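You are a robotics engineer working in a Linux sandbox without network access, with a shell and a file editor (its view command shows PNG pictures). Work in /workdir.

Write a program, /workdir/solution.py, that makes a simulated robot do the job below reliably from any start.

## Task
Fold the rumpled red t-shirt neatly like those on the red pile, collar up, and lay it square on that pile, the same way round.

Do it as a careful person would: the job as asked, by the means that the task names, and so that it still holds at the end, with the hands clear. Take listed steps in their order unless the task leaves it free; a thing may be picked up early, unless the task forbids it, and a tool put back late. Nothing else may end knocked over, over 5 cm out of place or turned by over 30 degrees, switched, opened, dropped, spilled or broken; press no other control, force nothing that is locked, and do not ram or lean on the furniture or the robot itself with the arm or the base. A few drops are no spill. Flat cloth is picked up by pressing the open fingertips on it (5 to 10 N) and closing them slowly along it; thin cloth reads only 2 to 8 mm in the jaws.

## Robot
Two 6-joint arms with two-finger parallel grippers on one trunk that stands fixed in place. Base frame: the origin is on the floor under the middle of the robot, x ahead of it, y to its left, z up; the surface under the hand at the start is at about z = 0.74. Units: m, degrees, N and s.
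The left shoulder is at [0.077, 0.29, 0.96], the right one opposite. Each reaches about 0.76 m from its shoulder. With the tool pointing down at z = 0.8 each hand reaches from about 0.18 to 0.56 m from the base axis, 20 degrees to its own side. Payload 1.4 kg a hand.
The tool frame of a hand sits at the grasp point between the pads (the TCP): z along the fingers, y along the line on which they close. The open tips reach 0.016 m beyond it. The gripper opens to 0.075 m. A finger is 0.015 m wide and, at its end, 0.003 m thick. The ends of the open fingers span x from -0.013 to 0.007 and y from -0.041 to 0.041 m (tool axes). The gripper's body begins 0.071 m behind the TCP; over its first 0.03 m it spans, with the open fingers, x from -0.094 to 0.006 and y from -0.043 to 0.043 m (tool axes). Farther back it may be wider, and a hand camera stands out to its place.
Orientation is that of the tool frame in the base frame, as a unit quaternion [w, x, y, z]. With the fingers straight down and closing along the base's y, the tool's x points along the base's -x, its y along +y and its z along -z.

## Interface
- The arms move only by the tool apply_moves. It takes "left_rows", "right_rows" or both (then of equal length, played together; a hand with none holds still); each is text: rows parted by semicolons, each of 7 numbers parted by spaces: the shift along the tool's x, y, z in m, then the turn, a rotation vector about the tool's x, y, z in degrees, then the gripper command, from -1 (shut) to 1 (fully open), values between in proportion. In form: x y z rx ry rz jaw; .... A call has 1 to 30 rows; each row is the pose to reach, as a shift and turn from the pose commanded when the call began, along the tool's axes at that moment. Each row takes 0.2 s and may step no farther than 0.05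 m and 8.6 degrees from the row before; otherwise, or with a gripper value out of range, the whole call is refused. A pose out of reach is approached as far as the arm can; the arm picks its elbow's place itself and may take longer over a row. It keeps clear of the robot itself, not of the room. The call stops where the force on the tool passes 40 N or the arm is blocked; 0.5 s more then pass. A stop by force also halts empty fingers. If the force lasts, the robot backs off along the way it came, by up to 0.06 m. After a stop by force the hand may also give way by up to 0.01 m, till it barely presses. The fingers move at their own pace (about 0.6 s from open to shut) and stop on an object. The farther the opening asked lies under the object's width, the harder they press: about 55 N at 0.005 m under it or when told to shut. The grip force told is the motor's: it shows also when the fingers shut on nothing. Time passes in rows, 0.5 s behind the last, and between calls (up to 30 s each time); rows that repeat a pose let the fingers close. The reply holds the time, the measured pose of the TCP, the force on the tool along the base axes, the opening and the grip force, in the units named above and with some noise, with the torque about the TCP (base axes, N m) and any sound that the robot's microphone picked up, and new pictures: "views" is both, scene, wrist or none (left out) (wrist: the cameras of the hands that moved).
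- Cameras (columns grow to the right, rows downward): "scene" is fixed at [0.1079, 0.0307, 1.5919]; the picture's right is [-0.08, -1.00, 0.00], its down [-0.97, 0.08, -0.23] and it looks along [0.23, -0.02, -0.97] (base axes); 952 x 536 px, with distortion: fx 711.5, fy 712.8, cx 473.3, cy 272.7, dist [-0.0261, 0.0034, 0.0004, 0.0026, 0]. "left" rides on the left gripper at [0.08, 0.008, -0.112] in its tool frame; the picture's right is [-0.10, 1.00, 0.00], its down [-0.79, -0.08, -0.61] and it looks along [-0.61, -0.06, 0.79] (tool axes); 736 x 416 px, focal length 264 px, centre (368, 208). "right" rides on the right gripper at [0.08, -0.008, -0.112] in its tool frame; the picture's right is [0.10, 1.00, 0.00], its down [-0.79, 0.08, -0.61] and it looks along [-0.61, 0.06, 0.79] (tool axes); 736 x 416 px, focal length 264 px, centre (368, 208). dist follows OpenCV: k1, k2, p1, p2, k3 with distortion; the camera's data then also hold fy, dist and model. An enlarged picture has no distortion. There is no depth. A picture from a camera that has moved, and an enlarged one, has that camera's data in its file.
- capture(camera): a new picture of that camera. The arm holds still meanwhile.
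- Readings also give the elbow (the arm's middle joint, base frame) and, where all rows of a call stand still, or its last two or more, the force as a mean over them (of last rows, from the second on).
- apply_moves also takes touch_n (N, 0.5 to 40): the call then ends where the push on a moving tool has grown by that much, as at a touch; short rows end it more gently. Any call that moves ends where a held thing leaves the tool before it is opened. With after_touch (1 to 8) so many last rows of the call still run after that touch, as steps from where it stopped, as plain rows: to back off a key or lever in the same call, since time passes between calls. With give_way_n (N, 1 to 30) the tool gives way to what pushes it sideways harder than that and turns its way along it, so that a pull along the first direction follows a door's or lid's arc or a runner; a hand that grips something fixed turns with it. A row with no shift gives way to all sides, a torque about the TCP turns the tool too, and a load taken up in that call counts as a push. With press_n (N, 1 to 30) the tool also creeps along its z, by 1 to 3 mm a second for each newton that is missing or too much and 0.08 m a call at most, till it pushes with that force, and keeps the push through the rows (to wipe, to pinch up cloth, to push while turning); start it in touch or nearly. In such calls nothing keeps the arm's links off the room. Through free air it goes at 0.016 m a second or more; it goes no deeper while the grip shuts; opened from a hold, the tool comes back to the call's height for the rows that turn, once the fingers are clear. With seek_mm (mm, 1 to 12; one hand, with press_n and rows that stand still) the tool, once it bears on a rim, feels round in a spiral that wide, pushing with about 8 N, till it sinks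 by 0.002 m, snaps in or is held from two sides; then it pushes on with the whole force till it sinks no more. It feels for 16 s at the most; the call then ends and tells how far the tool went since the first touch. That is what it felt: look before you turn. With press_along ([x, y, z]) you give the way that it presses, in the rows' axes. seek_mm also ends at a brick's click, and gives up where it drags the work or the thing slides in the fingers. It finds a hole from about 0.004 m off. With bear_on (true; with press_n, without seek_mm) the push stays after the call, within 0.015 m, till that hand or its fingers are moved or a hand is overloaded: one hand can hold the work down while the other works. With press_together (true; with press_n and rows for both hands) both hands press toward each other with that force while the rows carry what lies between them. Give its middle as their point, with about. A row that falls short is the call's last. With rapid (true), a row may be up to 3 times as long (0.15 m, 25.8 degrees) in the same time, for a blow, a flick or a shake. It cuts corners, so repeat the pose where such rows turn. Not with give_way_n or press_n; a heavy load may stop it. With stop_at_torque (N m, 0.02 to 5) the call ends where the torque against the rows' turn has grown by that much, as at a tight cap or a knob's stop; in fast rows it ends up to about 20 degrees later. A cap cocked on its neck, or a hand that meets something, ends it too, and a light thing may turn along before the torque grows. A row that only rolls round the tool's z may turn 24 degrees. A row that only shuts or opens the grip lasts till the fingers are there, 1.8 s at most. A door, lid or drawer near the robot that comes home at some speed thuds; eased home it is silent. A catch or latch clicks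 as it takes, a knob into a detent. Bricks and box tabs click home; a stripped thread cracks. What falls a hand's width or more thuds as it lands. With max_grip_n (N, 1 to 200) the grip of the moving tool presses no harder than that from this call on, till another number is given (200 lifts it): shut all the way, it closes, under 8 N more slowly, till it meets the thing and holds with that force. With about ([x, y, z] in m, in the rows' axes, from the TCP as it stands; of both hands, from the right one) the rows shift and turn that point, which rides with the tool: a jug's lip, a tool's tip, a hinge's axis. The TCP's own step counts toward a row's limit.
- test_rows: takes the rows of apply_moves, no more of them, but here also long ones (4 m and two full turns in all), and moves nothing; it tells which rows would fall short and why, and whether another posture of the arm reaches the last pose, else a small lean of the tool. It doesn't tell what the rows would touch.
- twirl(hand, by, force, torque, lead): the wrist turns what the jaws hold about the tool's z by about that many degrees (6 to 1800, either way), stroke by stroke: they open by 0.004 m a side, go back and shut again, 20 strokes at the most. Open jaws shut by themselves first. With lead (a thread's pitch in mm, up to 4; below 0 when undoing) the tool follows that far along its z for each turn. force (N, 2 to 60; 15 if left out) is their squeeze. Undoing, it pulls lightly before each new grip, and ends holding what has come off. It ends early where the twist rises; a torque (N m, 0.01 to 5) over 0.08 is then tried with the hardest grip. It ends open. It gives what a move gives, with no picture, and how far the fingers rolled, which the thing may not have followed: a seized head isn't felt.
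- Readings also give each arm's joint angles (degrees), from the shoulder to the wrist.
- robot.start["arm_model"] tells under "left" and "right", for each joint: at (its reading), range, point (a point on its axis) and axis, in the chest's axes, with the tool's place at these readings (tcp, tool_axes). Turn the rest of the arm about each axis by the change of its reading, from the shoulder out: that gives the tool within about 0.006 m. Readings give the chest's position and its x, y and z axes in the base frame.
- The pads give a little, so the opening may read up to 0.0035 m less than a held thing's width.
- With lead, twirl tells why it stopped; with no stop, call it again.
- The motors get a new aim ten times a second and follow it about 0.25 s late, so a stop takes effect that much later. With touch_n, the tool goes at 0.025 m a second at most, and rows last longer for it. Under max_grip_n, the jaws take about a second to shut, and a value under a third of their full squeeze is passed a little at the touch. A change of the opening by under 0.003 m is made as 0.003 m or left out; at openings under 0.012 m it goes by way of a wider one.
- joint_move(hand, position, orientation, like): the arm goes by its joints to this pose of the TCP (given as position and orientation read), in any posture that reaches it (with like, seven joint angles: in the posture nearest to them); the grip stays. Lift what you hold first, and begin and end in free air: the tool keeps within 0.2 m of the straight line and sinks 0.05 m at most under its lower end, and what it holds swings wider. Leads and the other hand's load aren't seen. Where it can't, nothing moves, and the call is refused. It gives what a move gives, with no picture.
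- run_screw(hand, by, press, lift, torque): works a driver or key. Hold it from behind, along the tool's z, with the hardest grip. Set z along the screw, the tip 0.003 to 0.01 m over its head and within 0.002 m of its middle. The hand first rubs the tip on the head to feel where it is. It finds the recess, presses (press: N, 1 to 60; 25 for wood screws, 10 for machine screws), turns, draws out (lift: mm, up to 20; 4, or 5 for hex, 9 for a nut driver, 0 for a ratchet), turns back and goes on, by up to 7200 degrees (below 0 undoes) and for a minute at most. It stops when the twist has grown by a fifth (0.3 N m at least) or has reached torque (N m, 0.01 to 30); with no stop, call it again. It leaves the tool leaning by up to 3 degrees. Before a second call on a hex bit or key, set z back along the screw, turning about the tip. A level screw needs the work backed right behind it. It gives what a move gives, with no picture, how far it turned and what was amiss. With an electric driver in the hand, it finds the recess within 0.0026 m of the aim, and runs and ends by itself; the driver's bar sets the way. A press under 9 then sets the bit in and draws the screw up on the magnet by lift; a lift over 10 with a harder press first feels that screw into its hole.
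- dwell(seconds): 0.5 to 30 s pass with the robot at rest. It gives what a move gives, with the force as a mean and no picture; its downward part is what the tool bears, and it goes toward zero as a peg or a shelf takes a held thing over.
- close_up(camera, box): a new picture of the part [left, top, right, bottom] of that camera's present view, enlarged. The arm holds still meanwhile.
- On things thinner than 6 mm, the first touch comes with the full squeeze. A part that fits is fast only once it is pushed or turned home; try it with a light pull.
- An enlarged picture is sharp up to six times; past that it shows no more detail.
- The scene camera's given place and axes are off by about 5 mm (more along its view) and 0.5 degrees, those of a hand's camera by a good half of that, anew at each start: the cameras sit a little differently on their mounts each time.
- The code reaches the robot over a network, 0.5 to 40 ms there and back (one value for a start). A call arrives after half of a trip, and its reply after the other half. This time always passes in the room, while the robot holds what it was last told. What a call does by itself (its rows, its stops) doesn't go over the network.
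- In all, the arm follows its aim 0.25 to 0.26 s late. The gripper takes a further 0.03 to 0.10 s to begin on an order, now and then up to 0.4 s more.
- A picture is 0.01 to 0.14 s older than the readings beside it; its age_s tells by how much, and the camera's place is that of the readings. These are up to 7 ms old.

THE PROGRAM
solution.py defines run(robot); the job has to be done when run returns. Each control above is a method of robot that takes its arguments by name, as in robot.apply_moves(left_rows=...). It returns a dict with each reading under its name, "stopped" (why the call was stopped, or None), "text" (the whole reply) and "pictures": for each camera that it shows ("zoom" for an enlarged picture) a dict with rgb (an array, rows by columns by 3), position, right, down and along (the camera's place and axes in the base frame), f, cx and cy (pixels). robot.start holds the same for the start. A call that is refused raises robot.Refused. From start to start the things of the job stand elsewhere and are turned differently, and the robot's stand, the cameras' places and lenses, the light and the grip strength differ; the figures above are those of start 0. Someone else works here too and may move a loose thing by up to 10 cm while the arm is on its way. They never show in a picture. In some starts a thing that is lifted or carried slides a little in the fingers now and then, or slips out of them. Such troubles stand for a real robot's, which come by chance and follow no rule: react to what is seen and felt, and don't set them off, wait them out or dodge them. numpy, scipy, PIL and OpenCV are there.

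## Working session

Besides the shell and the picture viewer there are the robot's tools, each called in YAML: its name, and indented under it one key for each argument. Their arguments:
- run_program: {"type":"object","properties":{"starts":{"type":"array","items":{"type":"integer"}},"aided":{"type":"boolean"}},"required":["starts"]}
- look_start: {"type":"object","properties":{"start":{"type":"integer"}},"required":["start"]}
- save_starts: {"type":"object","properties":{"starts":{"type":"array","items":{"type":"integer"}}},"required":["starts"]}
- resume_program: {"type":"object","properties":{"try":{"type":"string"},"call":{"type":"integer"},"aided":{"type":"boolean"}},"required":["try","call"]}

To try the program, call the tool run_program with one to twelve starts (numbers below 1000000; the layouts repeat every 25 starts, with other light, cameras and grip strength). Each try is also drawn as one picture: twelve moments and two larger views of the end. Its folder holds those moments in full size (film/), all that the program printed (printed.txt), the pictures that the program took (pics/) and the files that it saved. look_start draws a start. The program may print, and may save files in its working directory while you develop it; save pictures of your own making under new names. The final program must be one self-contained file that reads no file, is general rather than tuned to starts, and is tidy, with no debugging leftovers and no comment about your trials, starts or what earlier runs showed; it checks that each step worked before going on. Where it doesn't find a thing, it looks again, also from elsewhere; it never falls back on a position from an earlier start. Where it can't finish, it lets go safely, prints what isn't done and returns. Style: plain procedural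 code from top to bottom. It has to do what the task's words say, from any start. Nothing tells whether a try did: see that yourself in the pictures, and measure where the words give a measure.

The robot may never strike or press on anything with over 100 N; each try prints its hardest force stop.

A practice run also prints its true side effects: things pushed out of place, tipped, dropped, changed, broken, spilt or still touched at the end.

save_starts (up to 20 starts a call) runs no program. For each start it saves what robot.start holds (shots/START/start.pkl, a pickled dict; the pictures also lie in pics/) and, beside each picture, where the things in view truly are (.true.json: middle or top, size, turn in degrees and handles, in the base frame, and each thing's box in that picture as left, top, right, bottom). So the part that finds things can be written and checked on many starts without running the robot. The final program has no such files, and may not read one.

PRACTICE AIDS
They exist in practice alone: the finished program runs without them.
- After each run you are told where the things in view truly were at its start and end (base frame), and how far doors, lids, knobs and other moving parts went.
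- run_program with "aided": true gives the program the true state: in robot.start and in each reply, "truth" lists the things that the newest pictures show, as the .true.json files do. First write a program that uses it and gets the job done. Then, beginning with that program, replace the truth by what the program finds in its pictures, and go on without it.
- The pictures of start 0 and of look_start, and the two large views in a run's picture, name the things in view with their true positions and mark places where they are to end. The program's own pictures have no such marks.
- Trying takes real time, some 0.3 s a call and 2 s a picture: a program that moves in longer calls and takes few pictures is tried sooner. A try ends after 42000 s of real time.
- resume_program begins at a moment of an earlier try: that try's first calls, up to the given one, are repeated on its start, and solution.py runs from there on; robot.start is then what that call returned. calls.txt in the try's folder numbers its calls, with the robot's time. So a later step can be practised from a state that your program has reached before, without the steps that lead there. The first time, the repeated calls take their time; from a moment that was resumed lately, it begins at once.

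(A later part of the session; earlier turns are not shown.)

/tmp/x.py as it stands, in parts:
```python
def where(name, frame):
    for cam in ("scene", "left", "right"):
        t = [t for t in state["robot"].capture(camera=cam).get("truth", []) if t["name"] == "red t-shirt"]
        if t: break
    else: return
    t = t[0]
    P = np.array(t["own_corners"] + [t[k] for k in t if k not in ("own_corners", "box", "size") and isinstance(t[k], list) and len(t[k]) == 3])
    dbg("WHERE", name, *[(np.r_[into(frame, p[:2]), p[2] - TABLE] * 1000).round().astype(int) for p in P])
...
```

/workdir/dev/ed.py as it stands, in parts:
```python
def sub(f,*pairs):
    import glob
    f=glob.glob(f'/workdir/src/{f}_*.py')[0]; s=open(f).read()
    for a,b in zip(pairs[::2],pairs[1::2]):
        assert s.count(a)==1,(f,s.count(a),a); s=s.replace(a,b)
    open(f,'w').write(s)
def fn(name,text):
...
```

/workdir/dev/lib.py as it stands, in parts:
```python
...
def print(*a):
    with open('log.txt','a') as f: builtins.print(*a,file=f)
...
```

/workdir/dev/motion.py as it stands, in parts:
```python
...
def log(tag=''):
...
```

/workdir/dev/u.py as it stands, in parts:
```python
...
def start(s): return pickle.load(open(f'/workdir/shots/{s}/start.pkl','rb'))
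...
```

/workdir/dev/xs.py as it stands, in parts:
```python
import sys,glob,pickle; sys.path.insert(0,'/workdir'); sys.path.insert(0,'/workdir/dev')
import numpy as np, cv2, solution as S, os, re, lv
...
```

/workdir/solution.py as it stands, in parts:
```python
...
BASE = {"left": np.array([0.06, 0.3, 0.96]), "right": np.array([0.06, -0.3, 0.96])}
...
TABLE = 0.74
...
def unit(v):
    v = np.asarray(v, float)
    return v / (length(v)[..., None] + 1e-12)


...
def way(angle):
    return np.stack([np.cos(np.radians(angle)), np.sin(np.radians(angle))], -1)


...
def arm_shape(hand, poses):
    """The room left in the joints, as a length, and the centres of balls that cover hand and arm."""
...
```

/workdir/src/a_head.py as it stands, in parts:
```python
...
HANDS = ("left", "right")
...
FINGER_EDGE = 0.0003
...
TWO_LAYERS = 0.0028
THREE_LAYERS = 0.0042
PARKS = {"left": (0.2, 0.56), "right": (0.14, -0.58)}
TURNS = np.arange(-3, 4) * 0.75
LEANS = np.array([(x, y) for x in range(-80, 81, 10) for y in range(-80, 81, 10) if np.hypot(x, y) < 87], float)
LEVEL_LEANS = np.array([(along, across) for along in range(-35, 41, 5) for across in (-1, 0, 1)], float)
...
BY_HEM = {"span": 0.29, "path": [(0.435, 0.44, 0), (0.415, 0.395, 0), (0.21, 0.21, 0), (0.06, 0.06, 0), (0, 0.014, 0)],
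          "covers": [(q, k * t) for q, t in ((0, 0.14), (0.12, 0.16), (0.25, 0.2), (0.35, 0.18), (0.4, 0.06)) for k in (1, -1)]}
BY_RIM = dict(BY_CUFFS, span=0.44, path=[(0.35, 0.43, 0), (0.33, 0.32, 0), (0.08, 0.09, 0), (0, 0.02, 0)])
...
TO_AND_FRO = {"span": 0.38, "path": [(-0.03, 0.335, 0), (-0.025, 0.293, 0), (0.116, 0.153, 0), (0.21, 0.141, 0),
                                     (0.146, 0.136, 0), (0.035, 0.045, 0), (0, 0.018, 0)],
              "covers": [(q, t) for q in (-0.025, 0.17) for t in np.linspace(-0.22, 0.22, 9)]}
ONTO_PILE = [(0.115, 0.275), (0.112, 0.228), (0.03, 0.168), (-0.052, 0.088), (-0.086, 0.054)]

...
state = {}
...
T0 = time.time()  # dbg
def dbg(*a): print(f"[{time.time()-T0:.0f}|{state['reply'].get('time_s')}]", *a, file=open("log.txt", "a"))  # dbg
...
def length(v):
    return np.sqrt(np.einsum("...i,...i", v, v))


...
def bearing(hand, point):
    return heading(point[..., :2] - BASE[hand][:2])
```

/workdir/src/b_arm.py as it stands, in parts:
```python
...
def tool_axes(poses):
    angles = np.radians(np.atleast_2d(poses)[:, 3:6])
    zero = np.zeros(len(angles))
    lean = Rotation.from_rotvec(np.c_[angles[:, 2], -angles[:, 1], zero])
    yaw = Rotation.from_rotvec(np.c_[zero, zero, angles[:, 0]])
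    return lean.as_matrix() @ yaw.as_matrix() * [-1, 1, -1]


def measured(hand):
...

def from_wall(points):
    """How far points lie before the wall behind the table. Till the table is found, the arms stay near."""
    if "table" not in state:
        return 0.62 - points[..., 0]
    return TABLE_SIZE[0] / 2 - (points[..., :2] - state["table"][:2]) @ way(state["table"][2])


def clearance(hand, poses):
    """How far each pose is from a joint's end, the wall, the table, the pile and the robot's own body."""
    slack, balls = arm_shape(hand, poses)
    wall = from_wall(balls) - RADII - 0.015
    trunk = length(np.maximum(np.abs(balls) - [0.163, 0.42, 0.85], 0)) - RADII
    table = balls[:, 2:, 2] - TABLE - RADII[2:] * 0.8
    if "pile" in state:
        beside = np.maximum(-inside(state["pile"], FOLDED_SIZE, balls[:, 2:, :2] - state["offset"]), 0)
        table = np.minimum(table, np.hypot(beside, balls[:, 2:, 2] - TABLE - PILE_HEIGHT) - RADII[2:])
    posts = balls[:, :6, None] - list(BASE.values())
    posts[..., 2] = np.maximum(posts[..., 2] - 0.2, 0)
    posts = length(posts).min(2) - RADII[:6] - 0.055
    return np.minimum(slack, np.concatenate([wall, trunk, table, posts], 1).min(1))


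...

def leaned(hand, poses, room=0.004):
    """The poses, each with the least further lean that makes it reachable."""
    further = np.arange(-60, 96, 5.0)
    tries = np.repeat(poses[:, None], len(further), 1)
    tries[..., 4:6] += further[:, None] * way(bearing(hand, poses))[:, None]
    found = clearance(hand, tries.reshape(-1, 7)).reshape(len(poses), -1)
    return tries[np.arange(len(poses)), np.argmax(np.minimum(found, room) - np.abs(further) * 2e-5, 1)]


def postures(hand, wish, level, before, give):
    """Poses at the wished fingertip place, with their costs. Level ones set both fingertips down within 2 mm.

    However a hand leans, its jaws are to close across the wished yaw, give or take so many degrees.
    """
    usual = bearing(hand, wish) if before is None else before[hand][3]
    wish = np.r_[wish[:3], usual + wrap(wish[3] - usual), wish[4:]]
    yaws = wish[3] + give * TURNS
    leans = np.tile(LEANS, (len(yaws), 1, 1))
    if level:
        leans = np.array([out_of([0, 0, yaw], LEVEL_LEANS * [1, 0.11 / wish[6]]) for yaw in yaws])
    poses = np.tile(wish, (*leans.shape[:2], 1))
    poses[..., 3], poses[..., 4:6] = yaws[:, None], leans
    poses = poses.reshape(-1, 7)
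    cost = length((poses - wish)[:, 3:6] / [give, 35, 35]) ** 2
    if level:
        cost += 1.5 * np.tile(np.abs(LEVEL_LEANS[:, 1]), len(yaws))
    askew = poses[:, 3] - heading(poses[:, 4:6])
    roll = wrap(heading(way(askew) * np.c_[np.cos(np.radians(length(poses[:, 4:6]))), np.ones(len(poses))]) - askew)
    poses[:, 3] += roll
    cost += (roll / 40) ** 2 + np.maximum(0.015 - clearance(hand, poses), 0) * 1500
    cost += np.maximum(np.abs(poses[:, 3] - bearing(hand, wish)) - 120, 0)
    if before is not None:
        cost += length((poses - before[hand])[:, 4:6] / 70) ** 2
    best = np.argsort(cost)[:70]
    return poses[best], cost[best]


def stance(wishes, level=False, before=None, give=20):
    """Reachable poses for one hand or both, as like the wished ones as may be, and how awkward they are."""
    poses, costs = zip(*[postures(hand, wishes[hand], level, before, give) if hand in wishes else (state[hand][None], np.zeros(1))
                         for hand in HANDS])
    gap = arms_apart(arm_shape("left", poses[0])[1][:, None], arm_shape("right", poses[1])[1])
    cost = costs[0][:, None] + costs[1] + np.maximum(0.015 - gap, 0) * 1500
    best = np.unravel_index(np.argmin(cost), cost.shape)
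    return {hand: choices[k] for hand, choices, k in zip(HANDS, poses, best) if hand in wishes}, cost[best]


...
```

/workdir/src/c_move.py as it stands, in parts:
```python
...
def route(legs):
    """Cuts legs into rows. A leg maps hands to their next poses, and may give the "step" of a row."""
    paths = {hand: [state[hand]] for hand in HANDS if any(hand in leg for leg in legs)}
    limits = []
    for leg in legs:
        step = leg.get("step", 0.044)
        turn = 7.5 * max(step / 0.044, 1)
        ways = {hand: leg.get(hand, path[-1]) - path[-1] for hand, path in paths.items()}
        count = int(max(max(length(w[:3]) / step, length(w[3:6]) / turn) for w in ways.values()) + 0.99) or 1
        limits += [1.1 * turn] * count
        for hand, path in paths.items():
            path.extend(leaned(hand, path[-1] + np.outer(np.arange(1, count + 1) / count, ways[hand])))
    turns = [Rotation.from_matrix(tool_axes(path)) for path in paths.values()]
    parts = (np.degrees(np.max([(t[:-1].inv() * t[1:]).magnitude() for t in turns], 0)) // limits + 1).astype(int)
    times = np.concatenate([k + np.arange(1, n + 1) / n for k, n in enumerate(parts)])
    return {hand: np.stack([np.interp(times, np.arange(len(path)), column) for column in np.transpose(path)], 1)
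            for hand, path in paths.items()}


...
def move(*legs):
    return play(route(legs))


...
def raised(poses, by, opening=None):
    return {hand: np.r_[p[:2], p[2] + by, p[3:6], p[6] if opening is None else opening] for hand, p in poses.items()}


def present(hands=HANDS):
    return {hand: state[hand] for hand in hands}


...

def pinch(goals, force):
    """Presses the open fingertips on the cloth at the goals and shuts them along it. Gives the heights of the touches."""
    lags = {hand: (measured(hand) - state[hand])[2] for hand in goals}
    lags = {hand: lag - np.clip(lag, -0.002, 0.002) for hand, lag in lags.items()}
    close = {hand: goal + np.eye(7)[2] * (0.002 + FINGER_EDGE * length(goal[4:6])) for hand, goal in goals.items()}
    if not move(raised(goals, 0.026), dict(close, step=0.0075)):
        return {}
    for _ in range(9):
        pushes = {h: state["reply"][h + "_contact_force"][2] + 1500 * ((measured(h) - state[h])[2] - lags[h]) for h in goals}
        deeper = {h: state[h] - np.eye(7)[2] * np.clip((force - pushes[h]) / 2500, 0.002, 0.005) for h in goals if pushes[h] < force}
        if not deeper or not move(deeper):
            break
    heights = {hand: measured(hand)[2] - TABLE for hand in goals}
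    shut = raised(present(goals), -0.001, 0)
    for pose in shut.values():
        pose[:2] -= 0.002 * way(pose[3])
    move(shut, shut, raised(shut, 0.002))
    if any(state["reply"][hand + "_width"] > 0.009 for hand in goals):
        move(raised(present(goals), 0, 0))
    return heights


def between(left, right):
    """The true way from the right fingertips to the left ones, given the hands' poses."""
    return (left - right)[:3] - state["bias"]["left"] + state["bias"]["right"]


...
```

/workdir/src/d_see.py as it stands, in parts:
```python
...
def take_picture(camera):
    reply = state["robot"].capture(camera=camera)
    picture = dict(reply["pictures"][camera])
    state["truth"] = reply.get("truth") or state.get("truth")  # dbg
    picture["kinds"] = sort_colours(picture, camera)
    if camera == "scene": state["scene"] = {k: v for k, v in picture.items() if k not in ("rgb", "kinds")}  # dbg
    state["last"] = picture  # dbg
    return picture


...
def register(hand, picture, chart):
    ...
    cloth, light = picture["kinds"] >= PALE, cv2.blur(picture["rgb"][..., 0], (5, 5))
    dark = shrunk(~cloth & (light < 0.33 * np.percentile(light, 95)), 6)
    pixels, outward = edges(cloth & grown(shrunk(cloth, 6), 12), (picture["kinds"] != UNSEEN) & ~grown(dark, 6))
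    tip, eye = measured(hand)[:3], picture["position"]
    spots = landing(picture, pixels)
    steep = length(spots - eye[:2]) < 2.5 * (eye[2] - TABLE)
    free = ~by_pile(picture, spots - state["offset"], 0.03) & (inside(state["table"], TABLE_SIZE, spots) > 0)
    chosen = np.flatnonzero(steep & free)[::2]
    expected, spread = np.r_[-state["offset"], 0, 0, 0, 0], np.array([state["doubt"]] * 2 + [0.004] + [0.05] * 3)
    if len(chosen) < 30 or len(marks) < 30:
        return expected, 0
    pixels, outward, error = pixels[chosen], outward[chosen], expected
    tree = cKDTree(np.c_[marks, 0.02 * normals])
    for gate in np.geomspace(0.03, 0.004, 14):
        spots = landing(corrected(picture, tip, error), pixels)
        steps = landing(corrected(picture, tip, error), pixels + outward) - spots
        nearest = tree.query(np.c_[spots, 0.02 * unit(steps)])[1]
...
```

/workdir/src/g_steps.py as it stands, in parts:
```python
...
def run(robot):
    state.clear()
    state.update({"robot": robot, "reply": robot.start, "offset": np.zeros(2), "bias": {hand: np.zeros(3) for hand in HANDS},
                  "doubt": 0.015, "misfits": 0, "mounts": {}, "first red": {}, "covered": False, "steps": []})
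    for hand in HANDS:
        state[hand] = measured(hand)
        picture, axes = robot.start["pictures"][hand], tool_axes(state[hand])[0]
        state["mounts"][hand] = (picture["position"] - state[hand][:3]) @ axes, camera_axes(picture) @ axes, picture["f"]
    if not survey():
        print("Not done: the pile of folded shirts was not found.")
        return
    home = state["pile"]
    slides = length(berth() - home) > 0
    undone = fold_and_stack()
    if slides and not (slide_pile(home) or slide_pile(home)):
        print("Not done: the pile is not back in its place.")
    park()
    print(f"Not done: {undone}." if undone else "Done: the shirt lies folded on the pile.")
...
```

```bash
cd /workdir; cat > /tmp/zf.py <<'E'
import sys,glob,re,numpy as np,collections; sys.path.insert(0,'/workdir'); sys.path.insert(0,'/tmp')
import solution as S, th
from solution import *
def feats(hand,pose):
    P=np.atleast_2d(pose); b=arm_shape(hand,P)[1]; tip=P[:,:3]; wrist=b[:,4]; out=unit((wrist-BASE[hand])*[1,1,0]); motor=(b[:,5]-b[:,4])/.062
    kn,el=b[:,6],b[:,9]; sh=BASE[hand]+.02*out
    return np.c_[((tip-sh)*out).sum(1),((tip-el)*out).sum(1),((tip-kn)*out).sum(1),np.cross(motor,tip-wrist)[:,2]]
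def pinches(p):
    out=[]; last={}; step=''
    for l in open(p):
        m=re.search(r"\] (SIDES|HEM|CUFFS|OPEN|SHAKE|DRAW|ONTO|TAKE|DOUBLE)",l)
        if m: step=m.group(1)
        for h,pos,ang,e,F,w in th.rx.findall(l):
            cur=(th.f(pos),th.f(ang),th.f(e),th.f(F),float(w))
            if h in last and last[h][4]>0.016 and cur[4]<last[h][4]-0.012 and cur[0][2]<.772 and last[h][0][2]<.772 and step not in('TAKE',):
                out.append((h,step,np.r_[last[h][0],last[h][1],last[h][4]],cur[4]))
            last[h]=cur
    return out
D=collections.defaultdict(list)
for p in sorted(glob.glob('/workdir/runs/0[3-6]*/log.txt')):
    n=int(re.search(r'start(\d+)',p).group(1))
    if re.search(r'/(05[1-69]|06[0-2])_',p): continue
    for h,step,pose,w in pinches(p): D[n%25,{'l':'left','r':'right'}[h]].append((n,step,pose,w))
if __name__=='__main__':
  T={'right':np.array([[.739,.069,1.02,135,59,61,0],[.68,.01,.91,135,35,50,0],[.629,-.049,.8,138,10,51,0],[.45,.189,.75,93,1,41,0],[.21,.23,.75,-35,-16,11,0],[.28,.11,.76,15,0,5,0],[.22,.32,.88,-20,0,60,0]]),
     'left':np.array([[.684,.111,1.01,-49,50,-40,0],[.62,.05,.91,-48,45,-35,0],[.573,-.005,.795,-47,41,-30,0],[.43,.25,.75,-74,9,-40,0],[.58,.2,.75,-10,24,-6,0],[.63,.2,.76,15,30,0,0],[.58,.4,.88,15,20,0,0]])}
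  np.set_printoptions(precision=1,suppress=True,linewidth=200)
  print('pred: carry top, mid, end, pinch | S pinch, end, mid')
  for (L,h),R in sorted(D.items()):
    if len(R)<12: continue
    P=np.array([r[2] for r in R]); z=(P[:,2]-TABLE)*1000; al=(P[:,4:6]*way(P[:,3])).sum(1)
    edge=np.where(al>0,7,13)*np.abs(np.sin(np.radians(al)))
    y=z-edge-2.5; A=feats(h,P)*17.45
    c=np.linalg.solve(A.T@A/4+np.eye(4)/1.5**2,A.T@y/4)
    print(L,h[0],len(R),len({r[0] for r in R}),'deg',c,'rms',np.sqrt(np.mean(y**2)).round(1),'->',np.std(y-A@c).round(1),*(['pred',feats(h,T[h])*17.45@c] if L in(9,14,19,22) else []))
E
python3 /tmp/zf.py
```

```text
pred: carry top, mid, end, pinch | S pinch, end, mid
0 l 35 5 deg [-1.1  2.4  1.2 -1.1] rms 4.2 -> 2.9
0 r 38 5 deg [ 0.5 -0.6  0.9  1.9] rms 3.8 -> 2.7
1 l 35 5 deg [ 0.2 -0.6  1.2  1.2] rms 2.1 -> 1.4
1 r 41 5 deg [ 0.1  0.6  3.  -1.6] rms 5.6 -> 1.6
2 l 28 3 deg [-0.  -0.   2.   0.2] rms 2.7 -> 1.1
2 r 29 3 deg [-0.3  1.   1.1 -0.3] rms 3.4 -> 1.6
4 r 12 2 deg [-0.3  0.6  1.7  0.3] rms 2.4 -> 1.4
5 l 25 4 deg [-0.   0.6  1.2 -0.4] rms 4.3 -> 1.1
5 r 31 4 deg [ 0.1 -1.6 -1.7  1.1] rms 5.1 -> 0.9
8 l 17 3 deg [-0.1 -0.3 -0.9 -1.2] rms 3.3 -> 0.8
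8 r 18 3 deg [-0.4  0.2  0.  -1.9] rms 4.1 -> 1.2
9 l 94 9 deg [ 0.6 -1.9 -0.4 -1.6] rms 3.1 -> 1.3 pred [-9.7 -9.6 -8.4 -0.7 -5.3 -6.3 -4.9]
9 r 96 9 deg [-0.2  0.3 -0.  -0.6] rms 1.4 -> 1.3 pred [ 0.6  0.3 -0.6 -0.3 -1.1 -0.5 -0.1]
11 l 31 4 deg [ 0.6 -1.6 -1.2  2.2] rms 3.9 -> 1.7
11 r 31 4 deg [ 0.3 -0.1  0.4 -0.5] rms 2.9 -> 2.2
12 l 24 4 deg [-0.3  0.2  1.  -1.9] rms 1.9 -> 0.6
12 r 23 4 deg [ 0.4 -0.6 -0.8 -0.1] rms 2.0 -> 1.7
13 l 56 6 deg [ 0.  -0.3  3.  -0.8] rms 3.6 -> 1.0
13 r 64 6 deg [ 1.  -1.8 -1.8 -3.2] rms 3.5 -> 2.1
14 l 101 6 deg [ 0.8 -2.   0.   2.9] rms 3.7 -> 1.5 pred [-8.8 -7.9 -5.7 -6.4 -3.8 -4.2 -4.4]
14 r 112 6 deg [-0.4  2.3  1.3  2.5] rms 12.5 -> 2.5 pred [21.6 20.1 17.3 14.6 12.   7.3 19.4]
15 l 30 4 deg [ 0.4 -1.5 -0.9 -0.2] rms 3.3 -> 1.4
15 r 29 4 deg [ 0.1 -0.3  0.9 -0.5] rms 1.7 -> 1.2
19 l 32 5 deg [ 0.2 -0.9  1.2 -1.2] rms 2.0 -> 1.1 pred [ 0.1 -0.1 -0.1  0.4 -1.2 -1.1 -1.5]
19 r 39 5 deg [0.4 0.5 1.5 0.7] rms 9.8 -> 2.5 pred [16.8 14.9 11.8 10.8  7.7  5.2 13.8]
20 l 29 2 deg [ 0.1 -0.   1.3 -1.9] rms 3.0 -> 1.6
20 r 27 2 deg [-0.3  0.9  2.1 -0. ] rms 3.7 -> 1.4
22 l 119 10 deg [-0.  -0.2  2.  -1.6] rms 3.0 -> 1.0 pred [5.4 4.9 4.1 1.9 0.9 1.5 0.4]
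22 r 131 10 deg [ 0.  -0.7 -1.3  2.1] rms 4.9 -> 1.6 pred [-12.   -9.5  -3.9  -4.8   0.2  -0.9  -7.3]
```

```bash
cd /workdir; cat > /tmp/zg.py <<'E'
import sys; sys.path.insert(0,'/tmp')
from zf import *
C={}
for (L,h),R in D.items():
    P=np.array([r[2] for r in R]); z=(P[:,2]-TABLE)*1000; al=(P[:,4:6]*way(P[:,3])).sum(1)
    y=z-np.where(al>0,7,13)*np.abs(np.sin(np.radians(al)))-2.5; A=feats(h,P)*17.45
    C[L,h]=np.linalg.solve(A.T@A/4+np.eye(4)/1.5**2,A.T@y/4)*17.45
N={'l':'left','r':'right'}
for p in sum([sorted(glob.glob(f'/workdir/runs/{g}/log.txt')) for g in sys.argv[1:]],[]):
    on=False; L=int(re.search(r'start(\d+)',p).group(1))%25
    for l in open(p):
        if 'ONTO PILE' in l: on=True; P={'l':[],'r':[]}; continue
        if on and 'JUDGE' in l:
            on=False; o={}
            for h in 'lr':
                R=[r for r in P[h] if .001<r[6]<.012]; i=[k for k,r in enumerate(R) if r[2]>.99]
                if not i: break
                Q=np.array([R[i[0]],R[i[0]+1]]); o[h]=(Q[:,2]-TABLE)*1000-feats(N[h],Q)@C[L,N[h]]; o[h+'p']=Q[0,:2]
            m=re.search(r'(?:crease (\d+) )?size \[([^\]]*)\].* out (-?\d+).*miss (\d+)',l)
            if len(o)==4 and m: print(p.split('runs/')[1][:3],p.split('start')[1][:4],'L%2d'%L,'true top l %3.0f r %3.0f'%(o['l'][0],o['r'][0]),'end l %3.0f r %3.0f'%(o['l'][1],o['r'][1]),' r-l %3.0f %3.0f'%tuple(o['r']-o['l']),'span %3.0f'%(length(o['lp']-o['rp'])*1000),th.f(m.group(2)).round(),'out',m.group(3),'miss',m.group(4))
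        if on:
            for h,pos,ang,e,F,w in th.rx.findall(l): P[h].append(np.r_[th.f(pos),th.f(ang),float(w)])
E
python3 /tmp/zg.py '04[5-9]*' '050_*' '05[78]*' '06*'
```

```text
045 1000 L 0 true top l 272 r 275 end l  63 r  57  r-l   2  -6 span 114 [229. 208.] out 14 miss 28
045 1001 L 1 true top l 272 r 273 end l  60 r  59  r-l   1  -1 span 111 [228. 213.] out 17 miss 31
045 1005 L 5 true top l 277 r 279 end l  68 r  56  r-l   2 -12 span  93 [245. 198.] out 8 miss 24
045 911/ L11 true top l 282 r 279 end l  67 r  60  r-l  -3  -8 span 100 [234. 218.] out 10 miss 36
045 913/ L13 true top l 279 r 284 end l  62 r  62  r-l   5   1 span  78 [240. 190.] out 7 miss 20
045 915/ L15 true top l 282 r 279 end l  63 r  59  r-l  -3  -4 span 103 [231. 202.] out 13 miss 22
046 1100 L 0 true top l 267 r 285 end l  58 r  67  r-l  18   8 span 117 [234. 202.] out 7 miss 20
046 1122 L22 true top l 268 r 278 end l  53 r  55  r-l   9   2 span 113 [257. 168.] out 7 miss 35
046 1202 L 2 true top l 279 r 274 end l  64 r  55  r-l  -5  -9 span 107 [237. 206.] out 15 miss 24
046 1203 L 3 true top l 276 r 278 end l  61 r  60  r-l   3  -0 span 113 [242. 206.] out 11 miss 24
046 1213 L13 true top l 282 r 280 end l  64 r  58  r-l  -1  -6 span 104 [229. 204.] out 21 miss 30
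048 1306 L 6 true top l 276 r 276 end l  67 r  57  r-l   0 -10 span  87 [234. 191.] out 8 miss 12
048 1309 L 9 true top l 295 r 286 end l  73 r  65  r-l  -9  -8 span  69 [243. 198.] out 3 miss 42
048 1312 L12 true top l 281 r 281 end l  65 r  64  r-l   0  -1 span  77 [239. 184.] out 2 miss 17
048 1702 L 2 true top l 276 r 277 end l  64 r  61  r-l   0  -3 span  64 [246. 191.] out 4 miss 24
048 1715 L15 true top l 281 r 283 end l  63 r  63  r-l   2   0 span  84 [232. 210.] out 6 miss 30
048 1715 L15 true top l 287 r 282 end l  67 r  61  r-l  -4  -6 span  86 [240. 198.] out 12 miss 18
049 2008 L 8 true top l 281 r 277 end l  65 r  56  r-l  -4  -9 span  77 [239. 202.] out 7 miss 21
049 2013 L13 true top l 275 r 281 end l  62 r  61  r-l   6  -1 span  95 [247. 196.] out 9 miss 25
049 2013 L13 true top l 275 r 282 end l  61 r  62  r-l   7   0 span  98 [235. 198.] out 5 miss 17
049 2014 L14 true top l 279 r 280 end l  65 r  50  r-l   0 -15 span 105 [243. 211.] out 3 miss 31
049 2020 L20 true top l 275 r 276 end l  64 r  61  r-l   1  -3 span  85 [246. 202.] out 15 miss 25
049 2020 L20 true top l 275 r 281 end l  67 r  64  r-l   5  -4 span  72 [253. 210.] out 17 miss 31
049 2022 L22 true top l 267 r 274 end l  53 r  53  r-l   6   0 span 118 [260. 202.] out 3 miss 38
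050 3009 L 9 true top l 291 r 281 end l  67 r  60  r-l -10  -7 span 117 [233. 191.] out 4 miss 19
050 3014 L14 true top l 282 r 272 end l  67 r  57  r-l  -9 -11 span  92 [220. 210.] out 7 miss 28
050 3014 L14 true top l 283 r 269 end l  65 r  53  r-l -13 -12 span 105 [220. 218.] out 6 miss 36
050 3014 L14 true top l 279 r 279 end l  63 r  56  r-l   1  -7 span  87 [219. 221.] out 15 miss 39
050 3019 L19 true top l 279 r 263 end l  63 r  49  r-l -16 -14 span  76 [217. 196.] out 10 miss 16
050 3020 L20 true top l 276 r 278 end l  66 r  66  r-l   2  -0 span  61 [221. 178.] out 7 miss 12
050 3022 L22 true top l 267 r 275 end l  54 r  53  r-l   7  -2 span  92 [215. 201.] out 12 miss 25
050 3711 L11 true top l 278 r 280 end l  65 r  62  r-l   2  -2 span  84 [212. 189.] out 8 miss 11
050 3711 L11 true top l 278 r 280 end l  64 r  59  r-l   2  -5 span  79 [214. 183.] out 10 miss 10
057 4109 L 9 true top l 285 r 277 end l  68 r  61  r-l  -8  -7 span  89 [228. 198.] out 9 miss 21
057 4114 L14 true top l 278 r 268 end l  62 r  56  r-l  -9  -5 span  72 [218. 210.] out 8 miss 31
057 4119 L19 true top l 285 r 274 end l  66 r  56  r-l -11 -10 span  64 [205. 202.] out 9 miss 24
057 4122 L22 true top l 279 r 281 end l  61 r  53  r-l   2  -8 span 103 [200. 209.] out 5 miss 27
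057 4134 L 9 true top l 289 r 282 end l  67 r  61  r-l  -7  -7 span 112 [214. 227.] out 8 miss 45
057 4147 L22 true top l 268 r 281 end l  70 r  69  r-l  13  -1 span 117 [213. 211.] out 28 miss 55
058 5014 L14 true top l 275 r 275 end l  62 r  57  r-l   1  -5 span  67 [213. 200.] out 8 miss 24
058 5014 L14 true top l 260 r 259 end l  49 r  50  r-l  -1   1 span  67 [219. 228.] out 14 miss 46
058 5019 L19 true top l 279 r 274 end l  65 r  59  r-l  -5  -6 span  67 [223. 194.] out 3 miss 30
058 5019 L19 true top l 277 r 275 end l  63 r  60  r-l  -2  -3 span  75 [226. 201.] out 9 miss 24
058 5019 L19 true top l 279 r 277 end l  64 r  61  r-l  -2  -3 span  66 [213. 192.] out 8 miss 15
058 5022 L22 true top l 282 r 283 end l  62 r  57  r-l   1  -5 span 104 [186. 221.] out 7 miss 41
058 5047 L22 true top l 281 r 279 end l  61 r  54  r-l  -2  -7 span  99 [215. 196.] out 1 miss 16
058 5201 L 1 true top l 275 r 287 end l  63 r  71  r-l  11   8 span  62 [220. 172.] out 2 miss 10
058 5209 L 9 true top l 289 r 282 end l  69 r  64  r-l  -7  -5 span  85 [215. 187.] out 7 miss 13
062 5019 L19 true top l 279 r 276 end l  64 r  61  r-l  -3  -3 span  67 [215. 183.] out 2 miss 11
063 6003 L 3 true top l 276 r 281 end l  63 r  60  r-l   5  -2 span  69 [225. 174.] out 6 miss 11
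063 6012 L12 true top l 278 r 282 end l  64 r  63  r-l   4  -1 span  70 [216. 193.] out 6 miss 11
063 6013 L13 true top l 279 r 282 end l  60 r  62  r-l   4   2 span 104 [223. 189.] out 14 miss 20
063 6013 L13 true top l 279 r 281 end l  61 r  61  r-l   2  -1 span 105 [233. 201.] out 11 miss 19
063 6016 L16 true top l 275 r 277 end l  63 r  59  r-l   2  -4 span 105 [211. 180.] out 8 miss 11
063 6023 L23 true top l 277 r 280 end l  66 r  63  r-l   3  -4 span  72 [222. 180.] out 0 miss 21
063 6114 L14 true top l 279 r 268 end l  61 r  58  r-l -10  -3 span  69 [223. 203.] out 20 miss 21
063 6119 L19 true top l 277 r 274 end l  65 r  56  r-l  -3  -9 span  67 [225. 196.] out 13 miss 20
063 6122 L22 true top l 278 r 285 end l  62 r  62  r-l   7   1 span  94 [222. 212.] out 8 miss 30
063 6209 L 9 true top l 282 r 279 end l  65 r  61  r-l  -3  -4 span  96 [225. 188.] out 3 miss 8
063 6214 L14 true top l 277 r 262 end l  61 r  56  r-l -14  -5 span  74 [222. 201.] out 11 miss 26
063 6222 L22 true top l 280 r 282 end l  63 r  58  r-l   3  -5 span 103 [189. 206.] out 5 miss 41
```

```bash
cd /workdir; cat > /tmp/zh.py <<'E'
import sys; sys.path.insert(0,'/tmp')
from zf import *
def target(P):
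    al=(P[:,4:6]*way(P[:,3])).sum(1); return (P[:,2]-TABLE)*1000-np.where(al>0,7,13)*np.abs(np.sin(np.radians(al)))-2.5
def simple(h,P):
    out=way(bearing(h,P)); r=length(P[:,:2]-BASE[h][:2]); z=tool_axes(P)[:,:2,2]
    return np.c_[r,.25*(z*out).sum(1),.18*(z*way(bearing(h,P)+90)).sum(1)]
def simple2(h,P):
    r=length(P[:,:2]-BASE[h][:2]); return np.c_[r*0+.3,r-.4,simple(h,P)[:,1:]]
def one(h,P): return np.clip((length(P[:,:2]-BASE[h][:2])-.35)/.25,.3,1.6)[:,None]*.3
C={}
for (L,h),R in D.items():
    P=np.array([r[2] for r in R]); A=feats(h,P)*17.45; C[L,h]=np.linalg.solve(A.T@A/4+np.eye(4)/1.5**2,A.T@target(P)/4)*17.45
N={'l':'left','r':'right'}
np.set_printoptions(precision=1,suppress=True,linewidth=200)
for name,F,sig in (('joints',feats,1.5),('joints',feats,1),('joints',feats,2.5),('simple',simple,1.5),('simple2',simple2,1.5),('one',one,2)):
    E=[];E0=[];T=[];T0=[]
    for p in sorted(sum([glob.glob(f'/workdir/runs/{g}_*/log.txt') for g in ('04[5-9]','050','057','058','063')],[])):
        L=int(re.search(r'start(\d+)',p).group(1))%25; R=pinches(p); tops={}
        txt=open(p).read()
        if 'ONTO PILE' not in txt or len(D[L,'left'])<15: continue
        for h,pos,ang,e,Ff,w in th.rx.findall(txt[txt.index('ONTO PILE'):]):
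            q=np.r_[th.f(pos),th.f(ang),float(w)]
            if q[2]>.99 and .001<q[6]<.012: tops.setdefault(h,q)
        t={};t0={}
        for h in 'lr':
            Q=[r for r in R if r[0]==h]; Q=[q for i,q in enumerate(Q) if i==0 or length(q[2][:2]-Q[i-1][2][:2])>.02]
            P=np.array([q[2] for q in Q]); y=target(P); A=F(N[h],P)*17.45
            fit=lambda n: np.linalg.solve(A[:n].T@A[:n]/4+np.eye(A.shape[1])/sig**2,A[:n].T@y[:n]/4)
            for n in range(1,len(Q)): E.append(y[n]-A[n]@fit(n)); E0.append(y[n]-y[n-1])
            n=[i for i,q in enumerate(Q) if q[1]=='ONTO']
            if n and h in tops:
                true=feats(N[h],tops[h])[0]@C[L,N[h]]
                t[h]=F(N[h],tops[h][None])[0]*17.45@fit(n[0]+1)-true; t0[h]=np.clip(1.4*((P[n[0],2]-TABLE)*1000-4),-10,14)-true
        if len(t)==2: T.append([t['l'],t['r'],t['r']-t['l']]); T0.append([t0['l'],t0['r'],t0['r']-t0['l']])
    print(name,sig,'next touch',np.sqrt(np.mean(np.square(E))).round(1),'last',np.sqrt(np.mean(np.square(E0))).round(1),'top l r diff mean',np.mean(T,0),'sd',np.std(T,0),'| now',np.mean(T0,0),np.std(T0,0),len(T))
E
python3 /tmp/zh.py
```

```text
joints 1.5 next touch 2.7 last 4.1 top l r diff mean [ 0.3  0.1 -0.2] sd [1.8 2.1 3. ] | now [ 5.7  3.6 -2.1] [6.6 5.7 9.3] 45
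joints 1 next touch 2.8 last 4.1 top l r diff mean [0.1 0.1 0. ] sd [2.6 2.5 4. ] | now [ 5.7  3.6 -2.1] [6.6 5.7 9.3] 45
joints 2.5 next touch 2.7 last 4.1 top l r diff mean [ 0.4 -0.  -0.4] sd [1.4 1.9 2.6] | now [ 5.7  3.6 -2.1] [6.6 5.7 9.3] 45
simple 1.5 next touch 2.8 last 4.1 top l r diff mean [-0.5  0.7  1.2] sd [3.5 3.2 5.5] | now [ 5.7  3.6 -2.1] [6.6 5.7 9.3] 45
simple2 1.5 next touch 2.7 last 4.1 top l r diff mean [0.2 0.7 0.5] sd [3.  2.7 4.6] | now [ 5.7  3.6 -2.1] [6.6 5.7 9.3] 45
one 2 next touch 3.2 last 4.1 top l r diff mean [-2.6  0.9  3.5] sd [6.4 3.5 8.8] | now [ 5.7  3.6 -2.1] [6.6 5.7 9.3] 45
```

```bash
cd /workdir; cat > /tmp/zi.py <<'E'
import sys; sys.path.insert(0,'/tmp')
from zf import *
C={}
for (L,h),R in D.items():
    P=np.array([r[2] for r in R]); z=(P[:,2]-TABLE)*1000; al=(P[:,4:6]*way(P[:,3])).sum(1)
    y=z-np.where(al>0,7,13)*np.abs(np.sin(np.radians(al)))-2.5; A=feats(h,P)*17.45
    C[L,h]=np.linalg.solve(A.T@A/4+np.eye(4)/2**2,A.T@y/4)*17.45
N={'l':'left','r':'right'}; O=collections.defaultdict(list)
for p in sum([sorted(glob.glob(f'/workdir/runs/{g}/log.txt')) for g in sys.argv[1:]],[]):
    L=int(re.search(r'start(\d+)',p).group(1))%25; step=None; P={'l':[],'r':[]}
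    for l in open(p):
        m=re.search(r"\] (SIDES|HEM|CUFFS|OPEN|SHAKE|DRAW|ONTO|TAKE|DOUBLE|JUDGE)",l)
        if m:
            o=[]
            for h in 'lr':
                R=[r for r in P[h] if .001<r[6]<.012]; i=[k for k,r in enumerate(R) if r[2]>.95]
                if not i or i[-1]+1>=len(R): break
                Q=np.array([R[i[-1]],R[-1]]); o.append((Q[:,2]-TABLE)*1000-feats(N[h],Q)@C[L,N[h]]-Q[:,7])
                o[-1]=np.r_[o[-1],Q[1,7],Q[1,0]]
            if len(o)==2:
                o.sort(key=lambda v:v[3]) if step=='SIDES' else 0
                O[step].append(np.r_[o[0][:3],o[1][:3]]); 
                if step=='SIDES': print(p.split('start')[1][:4],O[step][-1].round())
            step=m.group(1); P={'l':[],'r':[]}
        for h,pos,ang,e,F,w in th.rx.findall(l): P[h].append(np.r_[th.f(pos),th.f(ang),float(w),th.f(e)[2]])
for s,v in O.items(): print(s,len(v),'commanded true top,end,ez (x2)',np.median(v,0).round(),np.std(v,0).round())
E
python3 /tmp/zi.py '058*' '06[23]*'
```

```text
5014 [331.  24.  -2. 340.  17.  -1.]
5014 [332.  22.  -0. 337.  15.   1.]
5014 [317.   8.  -0. 339.  17.  -2.]
5019 [340.  26.   0. 338.  21.  -0.]
5019 [340.  27.  -1. 334.  17.  -1.]
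5019 [340.  26.   0. 340.  23.  -0.]
5022 [349.  28.   2. 329.  16.   0.]
5022 [344.  23.  -2. 329.  15.   2.]
5022 [339.  20.   0. 331.  18.   0.]
5047 [343.  25.   3. 331.  17.  -2.]
5047 [341.  22.   1. 331.  17.  -3.]
5201 [329.  20.   2. 338.  22.   0.]
5201 [336.  19.  -1. 334.  20.   1.]
5209 [337.  22.  -1. 336.  17.  -0.]
5209 [340.  24.   1. 338.  18.  -1.]
5209 [339.  24.   1. 338.  19.   1.]
6003 [334.  17.   0. 340.  23.  -1.]
6012 [340.  16.   1. 335.  21.  -1.]
6013 [332.  16.   0. 344.  23.  -2.]
6013 [331.  15.   1. 344.  22.  -1.]
6016 [340.  15.   0. 340.  23.  -1.]
6023 [332.  16.   1. 342.  23.   1.]
6114 [333.  19.  -0. 340.  17.  -2.]
6119 [341.  17.   2. 335.  19.  -1.]
6122 [347.  19.   1. 332.  17.  -1.]
6209 [338.  15.   0. 336.  17.  -2.]
6209 [338.  14.   1. 337.  17.  -2.]
6214 [325.  73.   0. 334.  53.   0.]
6214 [333.  17.  -3. 339.  18.  -1.]
6222 [349.  21.   2. 329.  15.   1.]
6222 [347.  19.   2. 329.  15.   1.]
OPEN 17 commanded true top,end,ez (x2) [418.  18.   1. 381.  40.   1.] [6. 2. 1. 8. 5. 1.]
CUFFS 40 commanded true top,end,ez (x2) [364.  16.   0. 365.  23.   2.] [34.  4.  2. 35. 15.  2.]
HEM 34 commanded true top,end,ez (x2) [434.  11.   1. 440.  15.   2.] [36.  2.  1. 38.  6.  2.]
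SIDES 31 commanded true top,end,ez (x2) [339.  20.   0. 337.  18.  -1.] [ 7. 10.  1.  4.  7.  1.]
ONTO 23 commanded true top,end,ez (x2) [280.  58.   4. 280.  56.   2.] [12.  8.  3. 13. 10.  2.]
TAKE 4 commanded true top,end,ez (x2) [300.  21.   1. 286.  10.   8.] [ 4.  2.  0. 12.  8.  3.]
SHAKE 22 commanded true top,end,ez (x2) [431.  17.   0. 423.  18.   4.] [ 6.  9.  1.  8. 17.  3.]
DOUBLE 10 commanded true top,end,ez (x2) [308.  25.   1. 305.  20.   3.] [5. 4. 1. 6. 3. 1.]
```

```bash
cd /workdir; cp -r src /tmp/src_063; cat dev/ed.py; cat > /tmp/e1.py <<'E'
import sys; sys.path.insert(0,'/workdir/dev'); from ed import *
sub('a','THREE_LAYERS = 0.0042','THREE_LAYERS = 0.005',
 'TURNS = np.arange(-3, 4) * 0.75\n','',
 '(0.035, 0.045, 0), (0, 0.018, 0)]','(0.035, 0.045, 0), (0, 0.017, 0)]',
 'ONTO_PILE = [(0.115, 0.275), (0.112, 0.228), (0.03, 0.168), (-0.052, 0.088), (-0.086, 0.054)]','ONTO_PILE = [(0.115, 0.279), (0.112, 0.232), (0.03, 0.172), (-0.052, 0.091), (-0.086, 0.057)]',
 '((0, 0.14), (0.12, 0.16), (0.25, 0.2), (0.35, 0.18), (0.4, 0.06))','((0, 0.14), (0.12, 0.16), (0.25, 0.185), (0.35, 0.17), (0.4, 0.06))')
sub('b','def from_wall(points):','''def levers(hand, pose):
    """How far the fingertips rise or sink for each radian of the shoulder, the elbow and the first two joints of the wrist."""
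    balls = arm_shape(hand, pose)[1][0]
    out, motor = way(bearing(hand, balls[4])), unit(balls[5] - balls[4])
    return np.r_[(pose[:2] - [BASE[hand][:2], balls[9, :2], balls[6, :2]]) @ out, np.cross(motor, pose[:3] - balls[4])[2]]


def sag(hand, pose):
    """How much lower the fingertips truly are than they read, going by the heights at which they have met the table."""
    arms, heights = state["touches"][hand][:, :4], state["touches"][hand][:, 4]
    return levers(hand, pose) @ np.linalg.solve(arms.T @ arms + 0.0035 * np.eye(4), arms.T @ heights)


def note_touch(hand):
    """Notes the height at which the hand presses on the cloth, unless that is too far off to be the table's."""
    pose = measured(hand)
    slope = tool_axes(pose)[0, 2, 0]
    height = pose[2] - TABLE - max(-0.007 * slope, 0.013 * slope) - 0.0025
    dbg("touch", hand, round(height * 1000), "expected", round(sag(hand, pose) * 1000))  # dbg
    if abs(height - sag(hand, pose)) < 0.022:
        state["touches"][hand] = np.vstack([state["touches"][hand], np.r_[levers(hand, pose), height]])


def from_wall(points):''',
 'def clearance(hand, poses):\n    """How far each pose is from a joint\'s end, the wall, the table, the pile and the robot\'s own body."""',
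 'def clearance(hand, poses, stretch=0.0):\n    """How far each pose is from the wall, the table, the pile, the robot\'s own body and, plus the stretch, a joint\'s end."""',
 'return np.minimum(slack, np.concatenate','return np.minimum(slack + stretch, np.concatenate',
 '''def leaned(hand, poses, room=0.004):
    """The poses, each with the least further lean that makes it reachable."""''','''def leaned(hand, poses, checked):
    """The poses, each with the least further lean that makes it reachable and, unless that is checked already, clear."""''',
 '''    found = clearance(hand, tries.reshape(-1, 7)).reshape(len(poses), -1)
    return tries[np.arange(len(poses)), np.argmax(np.minimum(found, room) - np.abs(further) * 2e-5, 1)]''',
 '''    room = arm_shape(hand, tries.reshape(-1, 7))[0] + 0.002 if checked else clearance(hand, tries.reshape(-1, 7))
    return tries[np.arange(len(poses)), np.argmax(np.minimum(room, 0.004).reshape(len(poses), -1) - np.abs(further) * 2e-5, 1)]''',
 'yaws = wish[3] + give * TURNS','yaws = wish[3] + give * np.linspace(-2.25, 2.25, 13 if level else 7)',
 'np.maximum(0.015 - clearance(hand, poses), 0) * 1500\n    cost += np.maximum(np.abs','np.maximum(0.015 - clearance(hand, poses, 0.008 * level), 0) * 1500\n    cost += np.maximum(np.abs',
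 '''    return {hand: choices[k] for hand, choices, k in zip(HANDS, poses, best) if hand in wishes}, cost[best]''',
 '''    chosen = {hand: choices[k] for hand, choices, k in zip(HANDS, poses, best) if hand in wishes}
    return {hand: pose + np.eye(7)[2] * sag(hand, pose) for hand, pose in chosen.items()}, cost[best]''')
sub('c','''and may give the "step" of a row."""''','''and may give the "step" of a row and say that it is "checked"."""''',
 'ways[hand])))','ways[hand]), "checked" in leg))')
fn('pinch','''def pinch(goals, force):
    """Presses the open fingertips on the cloth at the goals, and tells whether they got there."""
    lags = {hand: (measured(hand) - state[hand])[2] for hand in goals}
    lags = {hand: lag - np.clip(lag, -0.002, 0.002) for hand, lag in lags.items()}
    close = {hand: goal + np.eye(7)[2] * (0.002 + FINGER_EDGE * length(goal[4:6])) for hand, goal in goals.items()}
    if not move(dict(raised(goals, 0.026), checked=True), dict(close, step=0.0075, checked=True)):
        return False
    for _ in range(9):
        pushes = {h: state["reply"][h + "_contact_force"][2] + 1500 * ((measured(h) - state[h])[2] - lags[h]) for h in goals}
        deeper = {h: state[h] - np.eye(7)[2] * np.clip((force - pushes[h]) / 2500, 0.002, 0.005) for h in goals if pushes[h] < force}
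        if not deeper or not move(dict(deeper, checked=True)):
            break
    return True


def shut_along(hands):
    """Shuts the fingers along what they press on."""
    shut = raised(present(hands), -0.001, 0)
    for pose in shut.values():
        pose[:2] -= 0.002 * way(pose[3])
    move(*[dict(leg, checked=True) for leg in (shut, shut, raised(shut, 0.002))])
    if any(state["reply"][hand + "_width"] > 0.009 for hand in hands):
        move(dict(raised(present(hands), 0, 0), checked=True))
''')
sub('c','def pinch(goals','def press(goals')
fn('between','''def between(left, right):
    """The true way from the right fingertips to the left ones, given the hands' poses."""
    return (left - right)[:3] - np.r_[state["bias"]["left"] - state["bias"]["right"], sag("left", left) - sag("right", right)]
''')
sub('d','''    state["truth"] =''','''    if camera in HANDS:
        picture["position"] = picture["position"] - np.eye(3)[2] * sag(camera, measured(camera))
    state["truth"] =''','[0.004] + [0.05] * 3','[0.008] + [0.05] * 3')
sub('g','"bias": {hand: np.zeros(3) for hand in HANDS},\n','"bias": {hand: np.zeros(2) for hand in HANDS},\n                  "touches": {hand: np.zeros((0, 5)) for hand in HANDS},\n')
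E
python3 /tmp/e1.py; grep -n "bias" src/*.py
```

```text
def sub(f,*pairs):
    import glob
    f=glob.glob(f'/workdir/src/{f}_*.py')[0]; s=open(f).read()
    for a,b in zip(pairs[::2],pairs[1::2]):
        assert s.count(a)==1,(f,s.count(a),a); s=s.replace(a,b)
    open(f,'w').write(s)
def fn(name,text):
    "replace function"
    import glob,re
    for f in glob.glob('/workdir/src/?_*.py'):
        s=open(f).read(); m=re.search(rf'^def {name}\(.*?(?=\n+^\S|\n*\Z)',s,re.S|re.M)
        if m:
            open(f,'w').write(s[:m.start()]+text.strip('\n')+s[m.end():] if text else s[:m.start()]+s[m.end():].lstrip('\n')); return
    raise KeyError(name)
src/c_move.py:166:    return (left - right)[:3] - np.r_[state["bias"]["left"] - state["bias"]["right"], sag("left", left) - sag("right", right)]
src/f_plan.py:137:        state["bias"][hand][:2] = np.clip(offsets.get(hand, state["offset"]) - state["offset"], -0.015, 0.015)
src/f_plan.py:138:        goal[:2] = points[hand] + state["offset"] + state["bias"][hand][:2] - 0.00015 * goal[4:6]
src/f_plan.py:156:            state["bias"][hand][2] = np.clip(1.4 * (height - 0.004), -0.01, 0.014) if height < 0.025 else 0
src/f_plan.py:178:    A hand's tilt is its yaw and leans in the frame. Each makes up for its own bias, as seen and felt at its last pinch.
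src/f_plan.py:184:        wishes[hand][:3] += state["bias"][hand]
src/f_plan.py:190:    points = {hand: state[hand][:2] - state["offset"] - state["bias"][hand][:2] for hand in HANDS}
src/f_plan.py:215:            leg[hand][2] -= min(excess, max(state["bias"][hand][2], 0) + 0.004)
src/g_steps.py:421:    state.update({"robot": robot, "reply": robot.start, "offset": np.zeros(2), "bias": {hand: np.zeros(2) for hand in HANDS},
```

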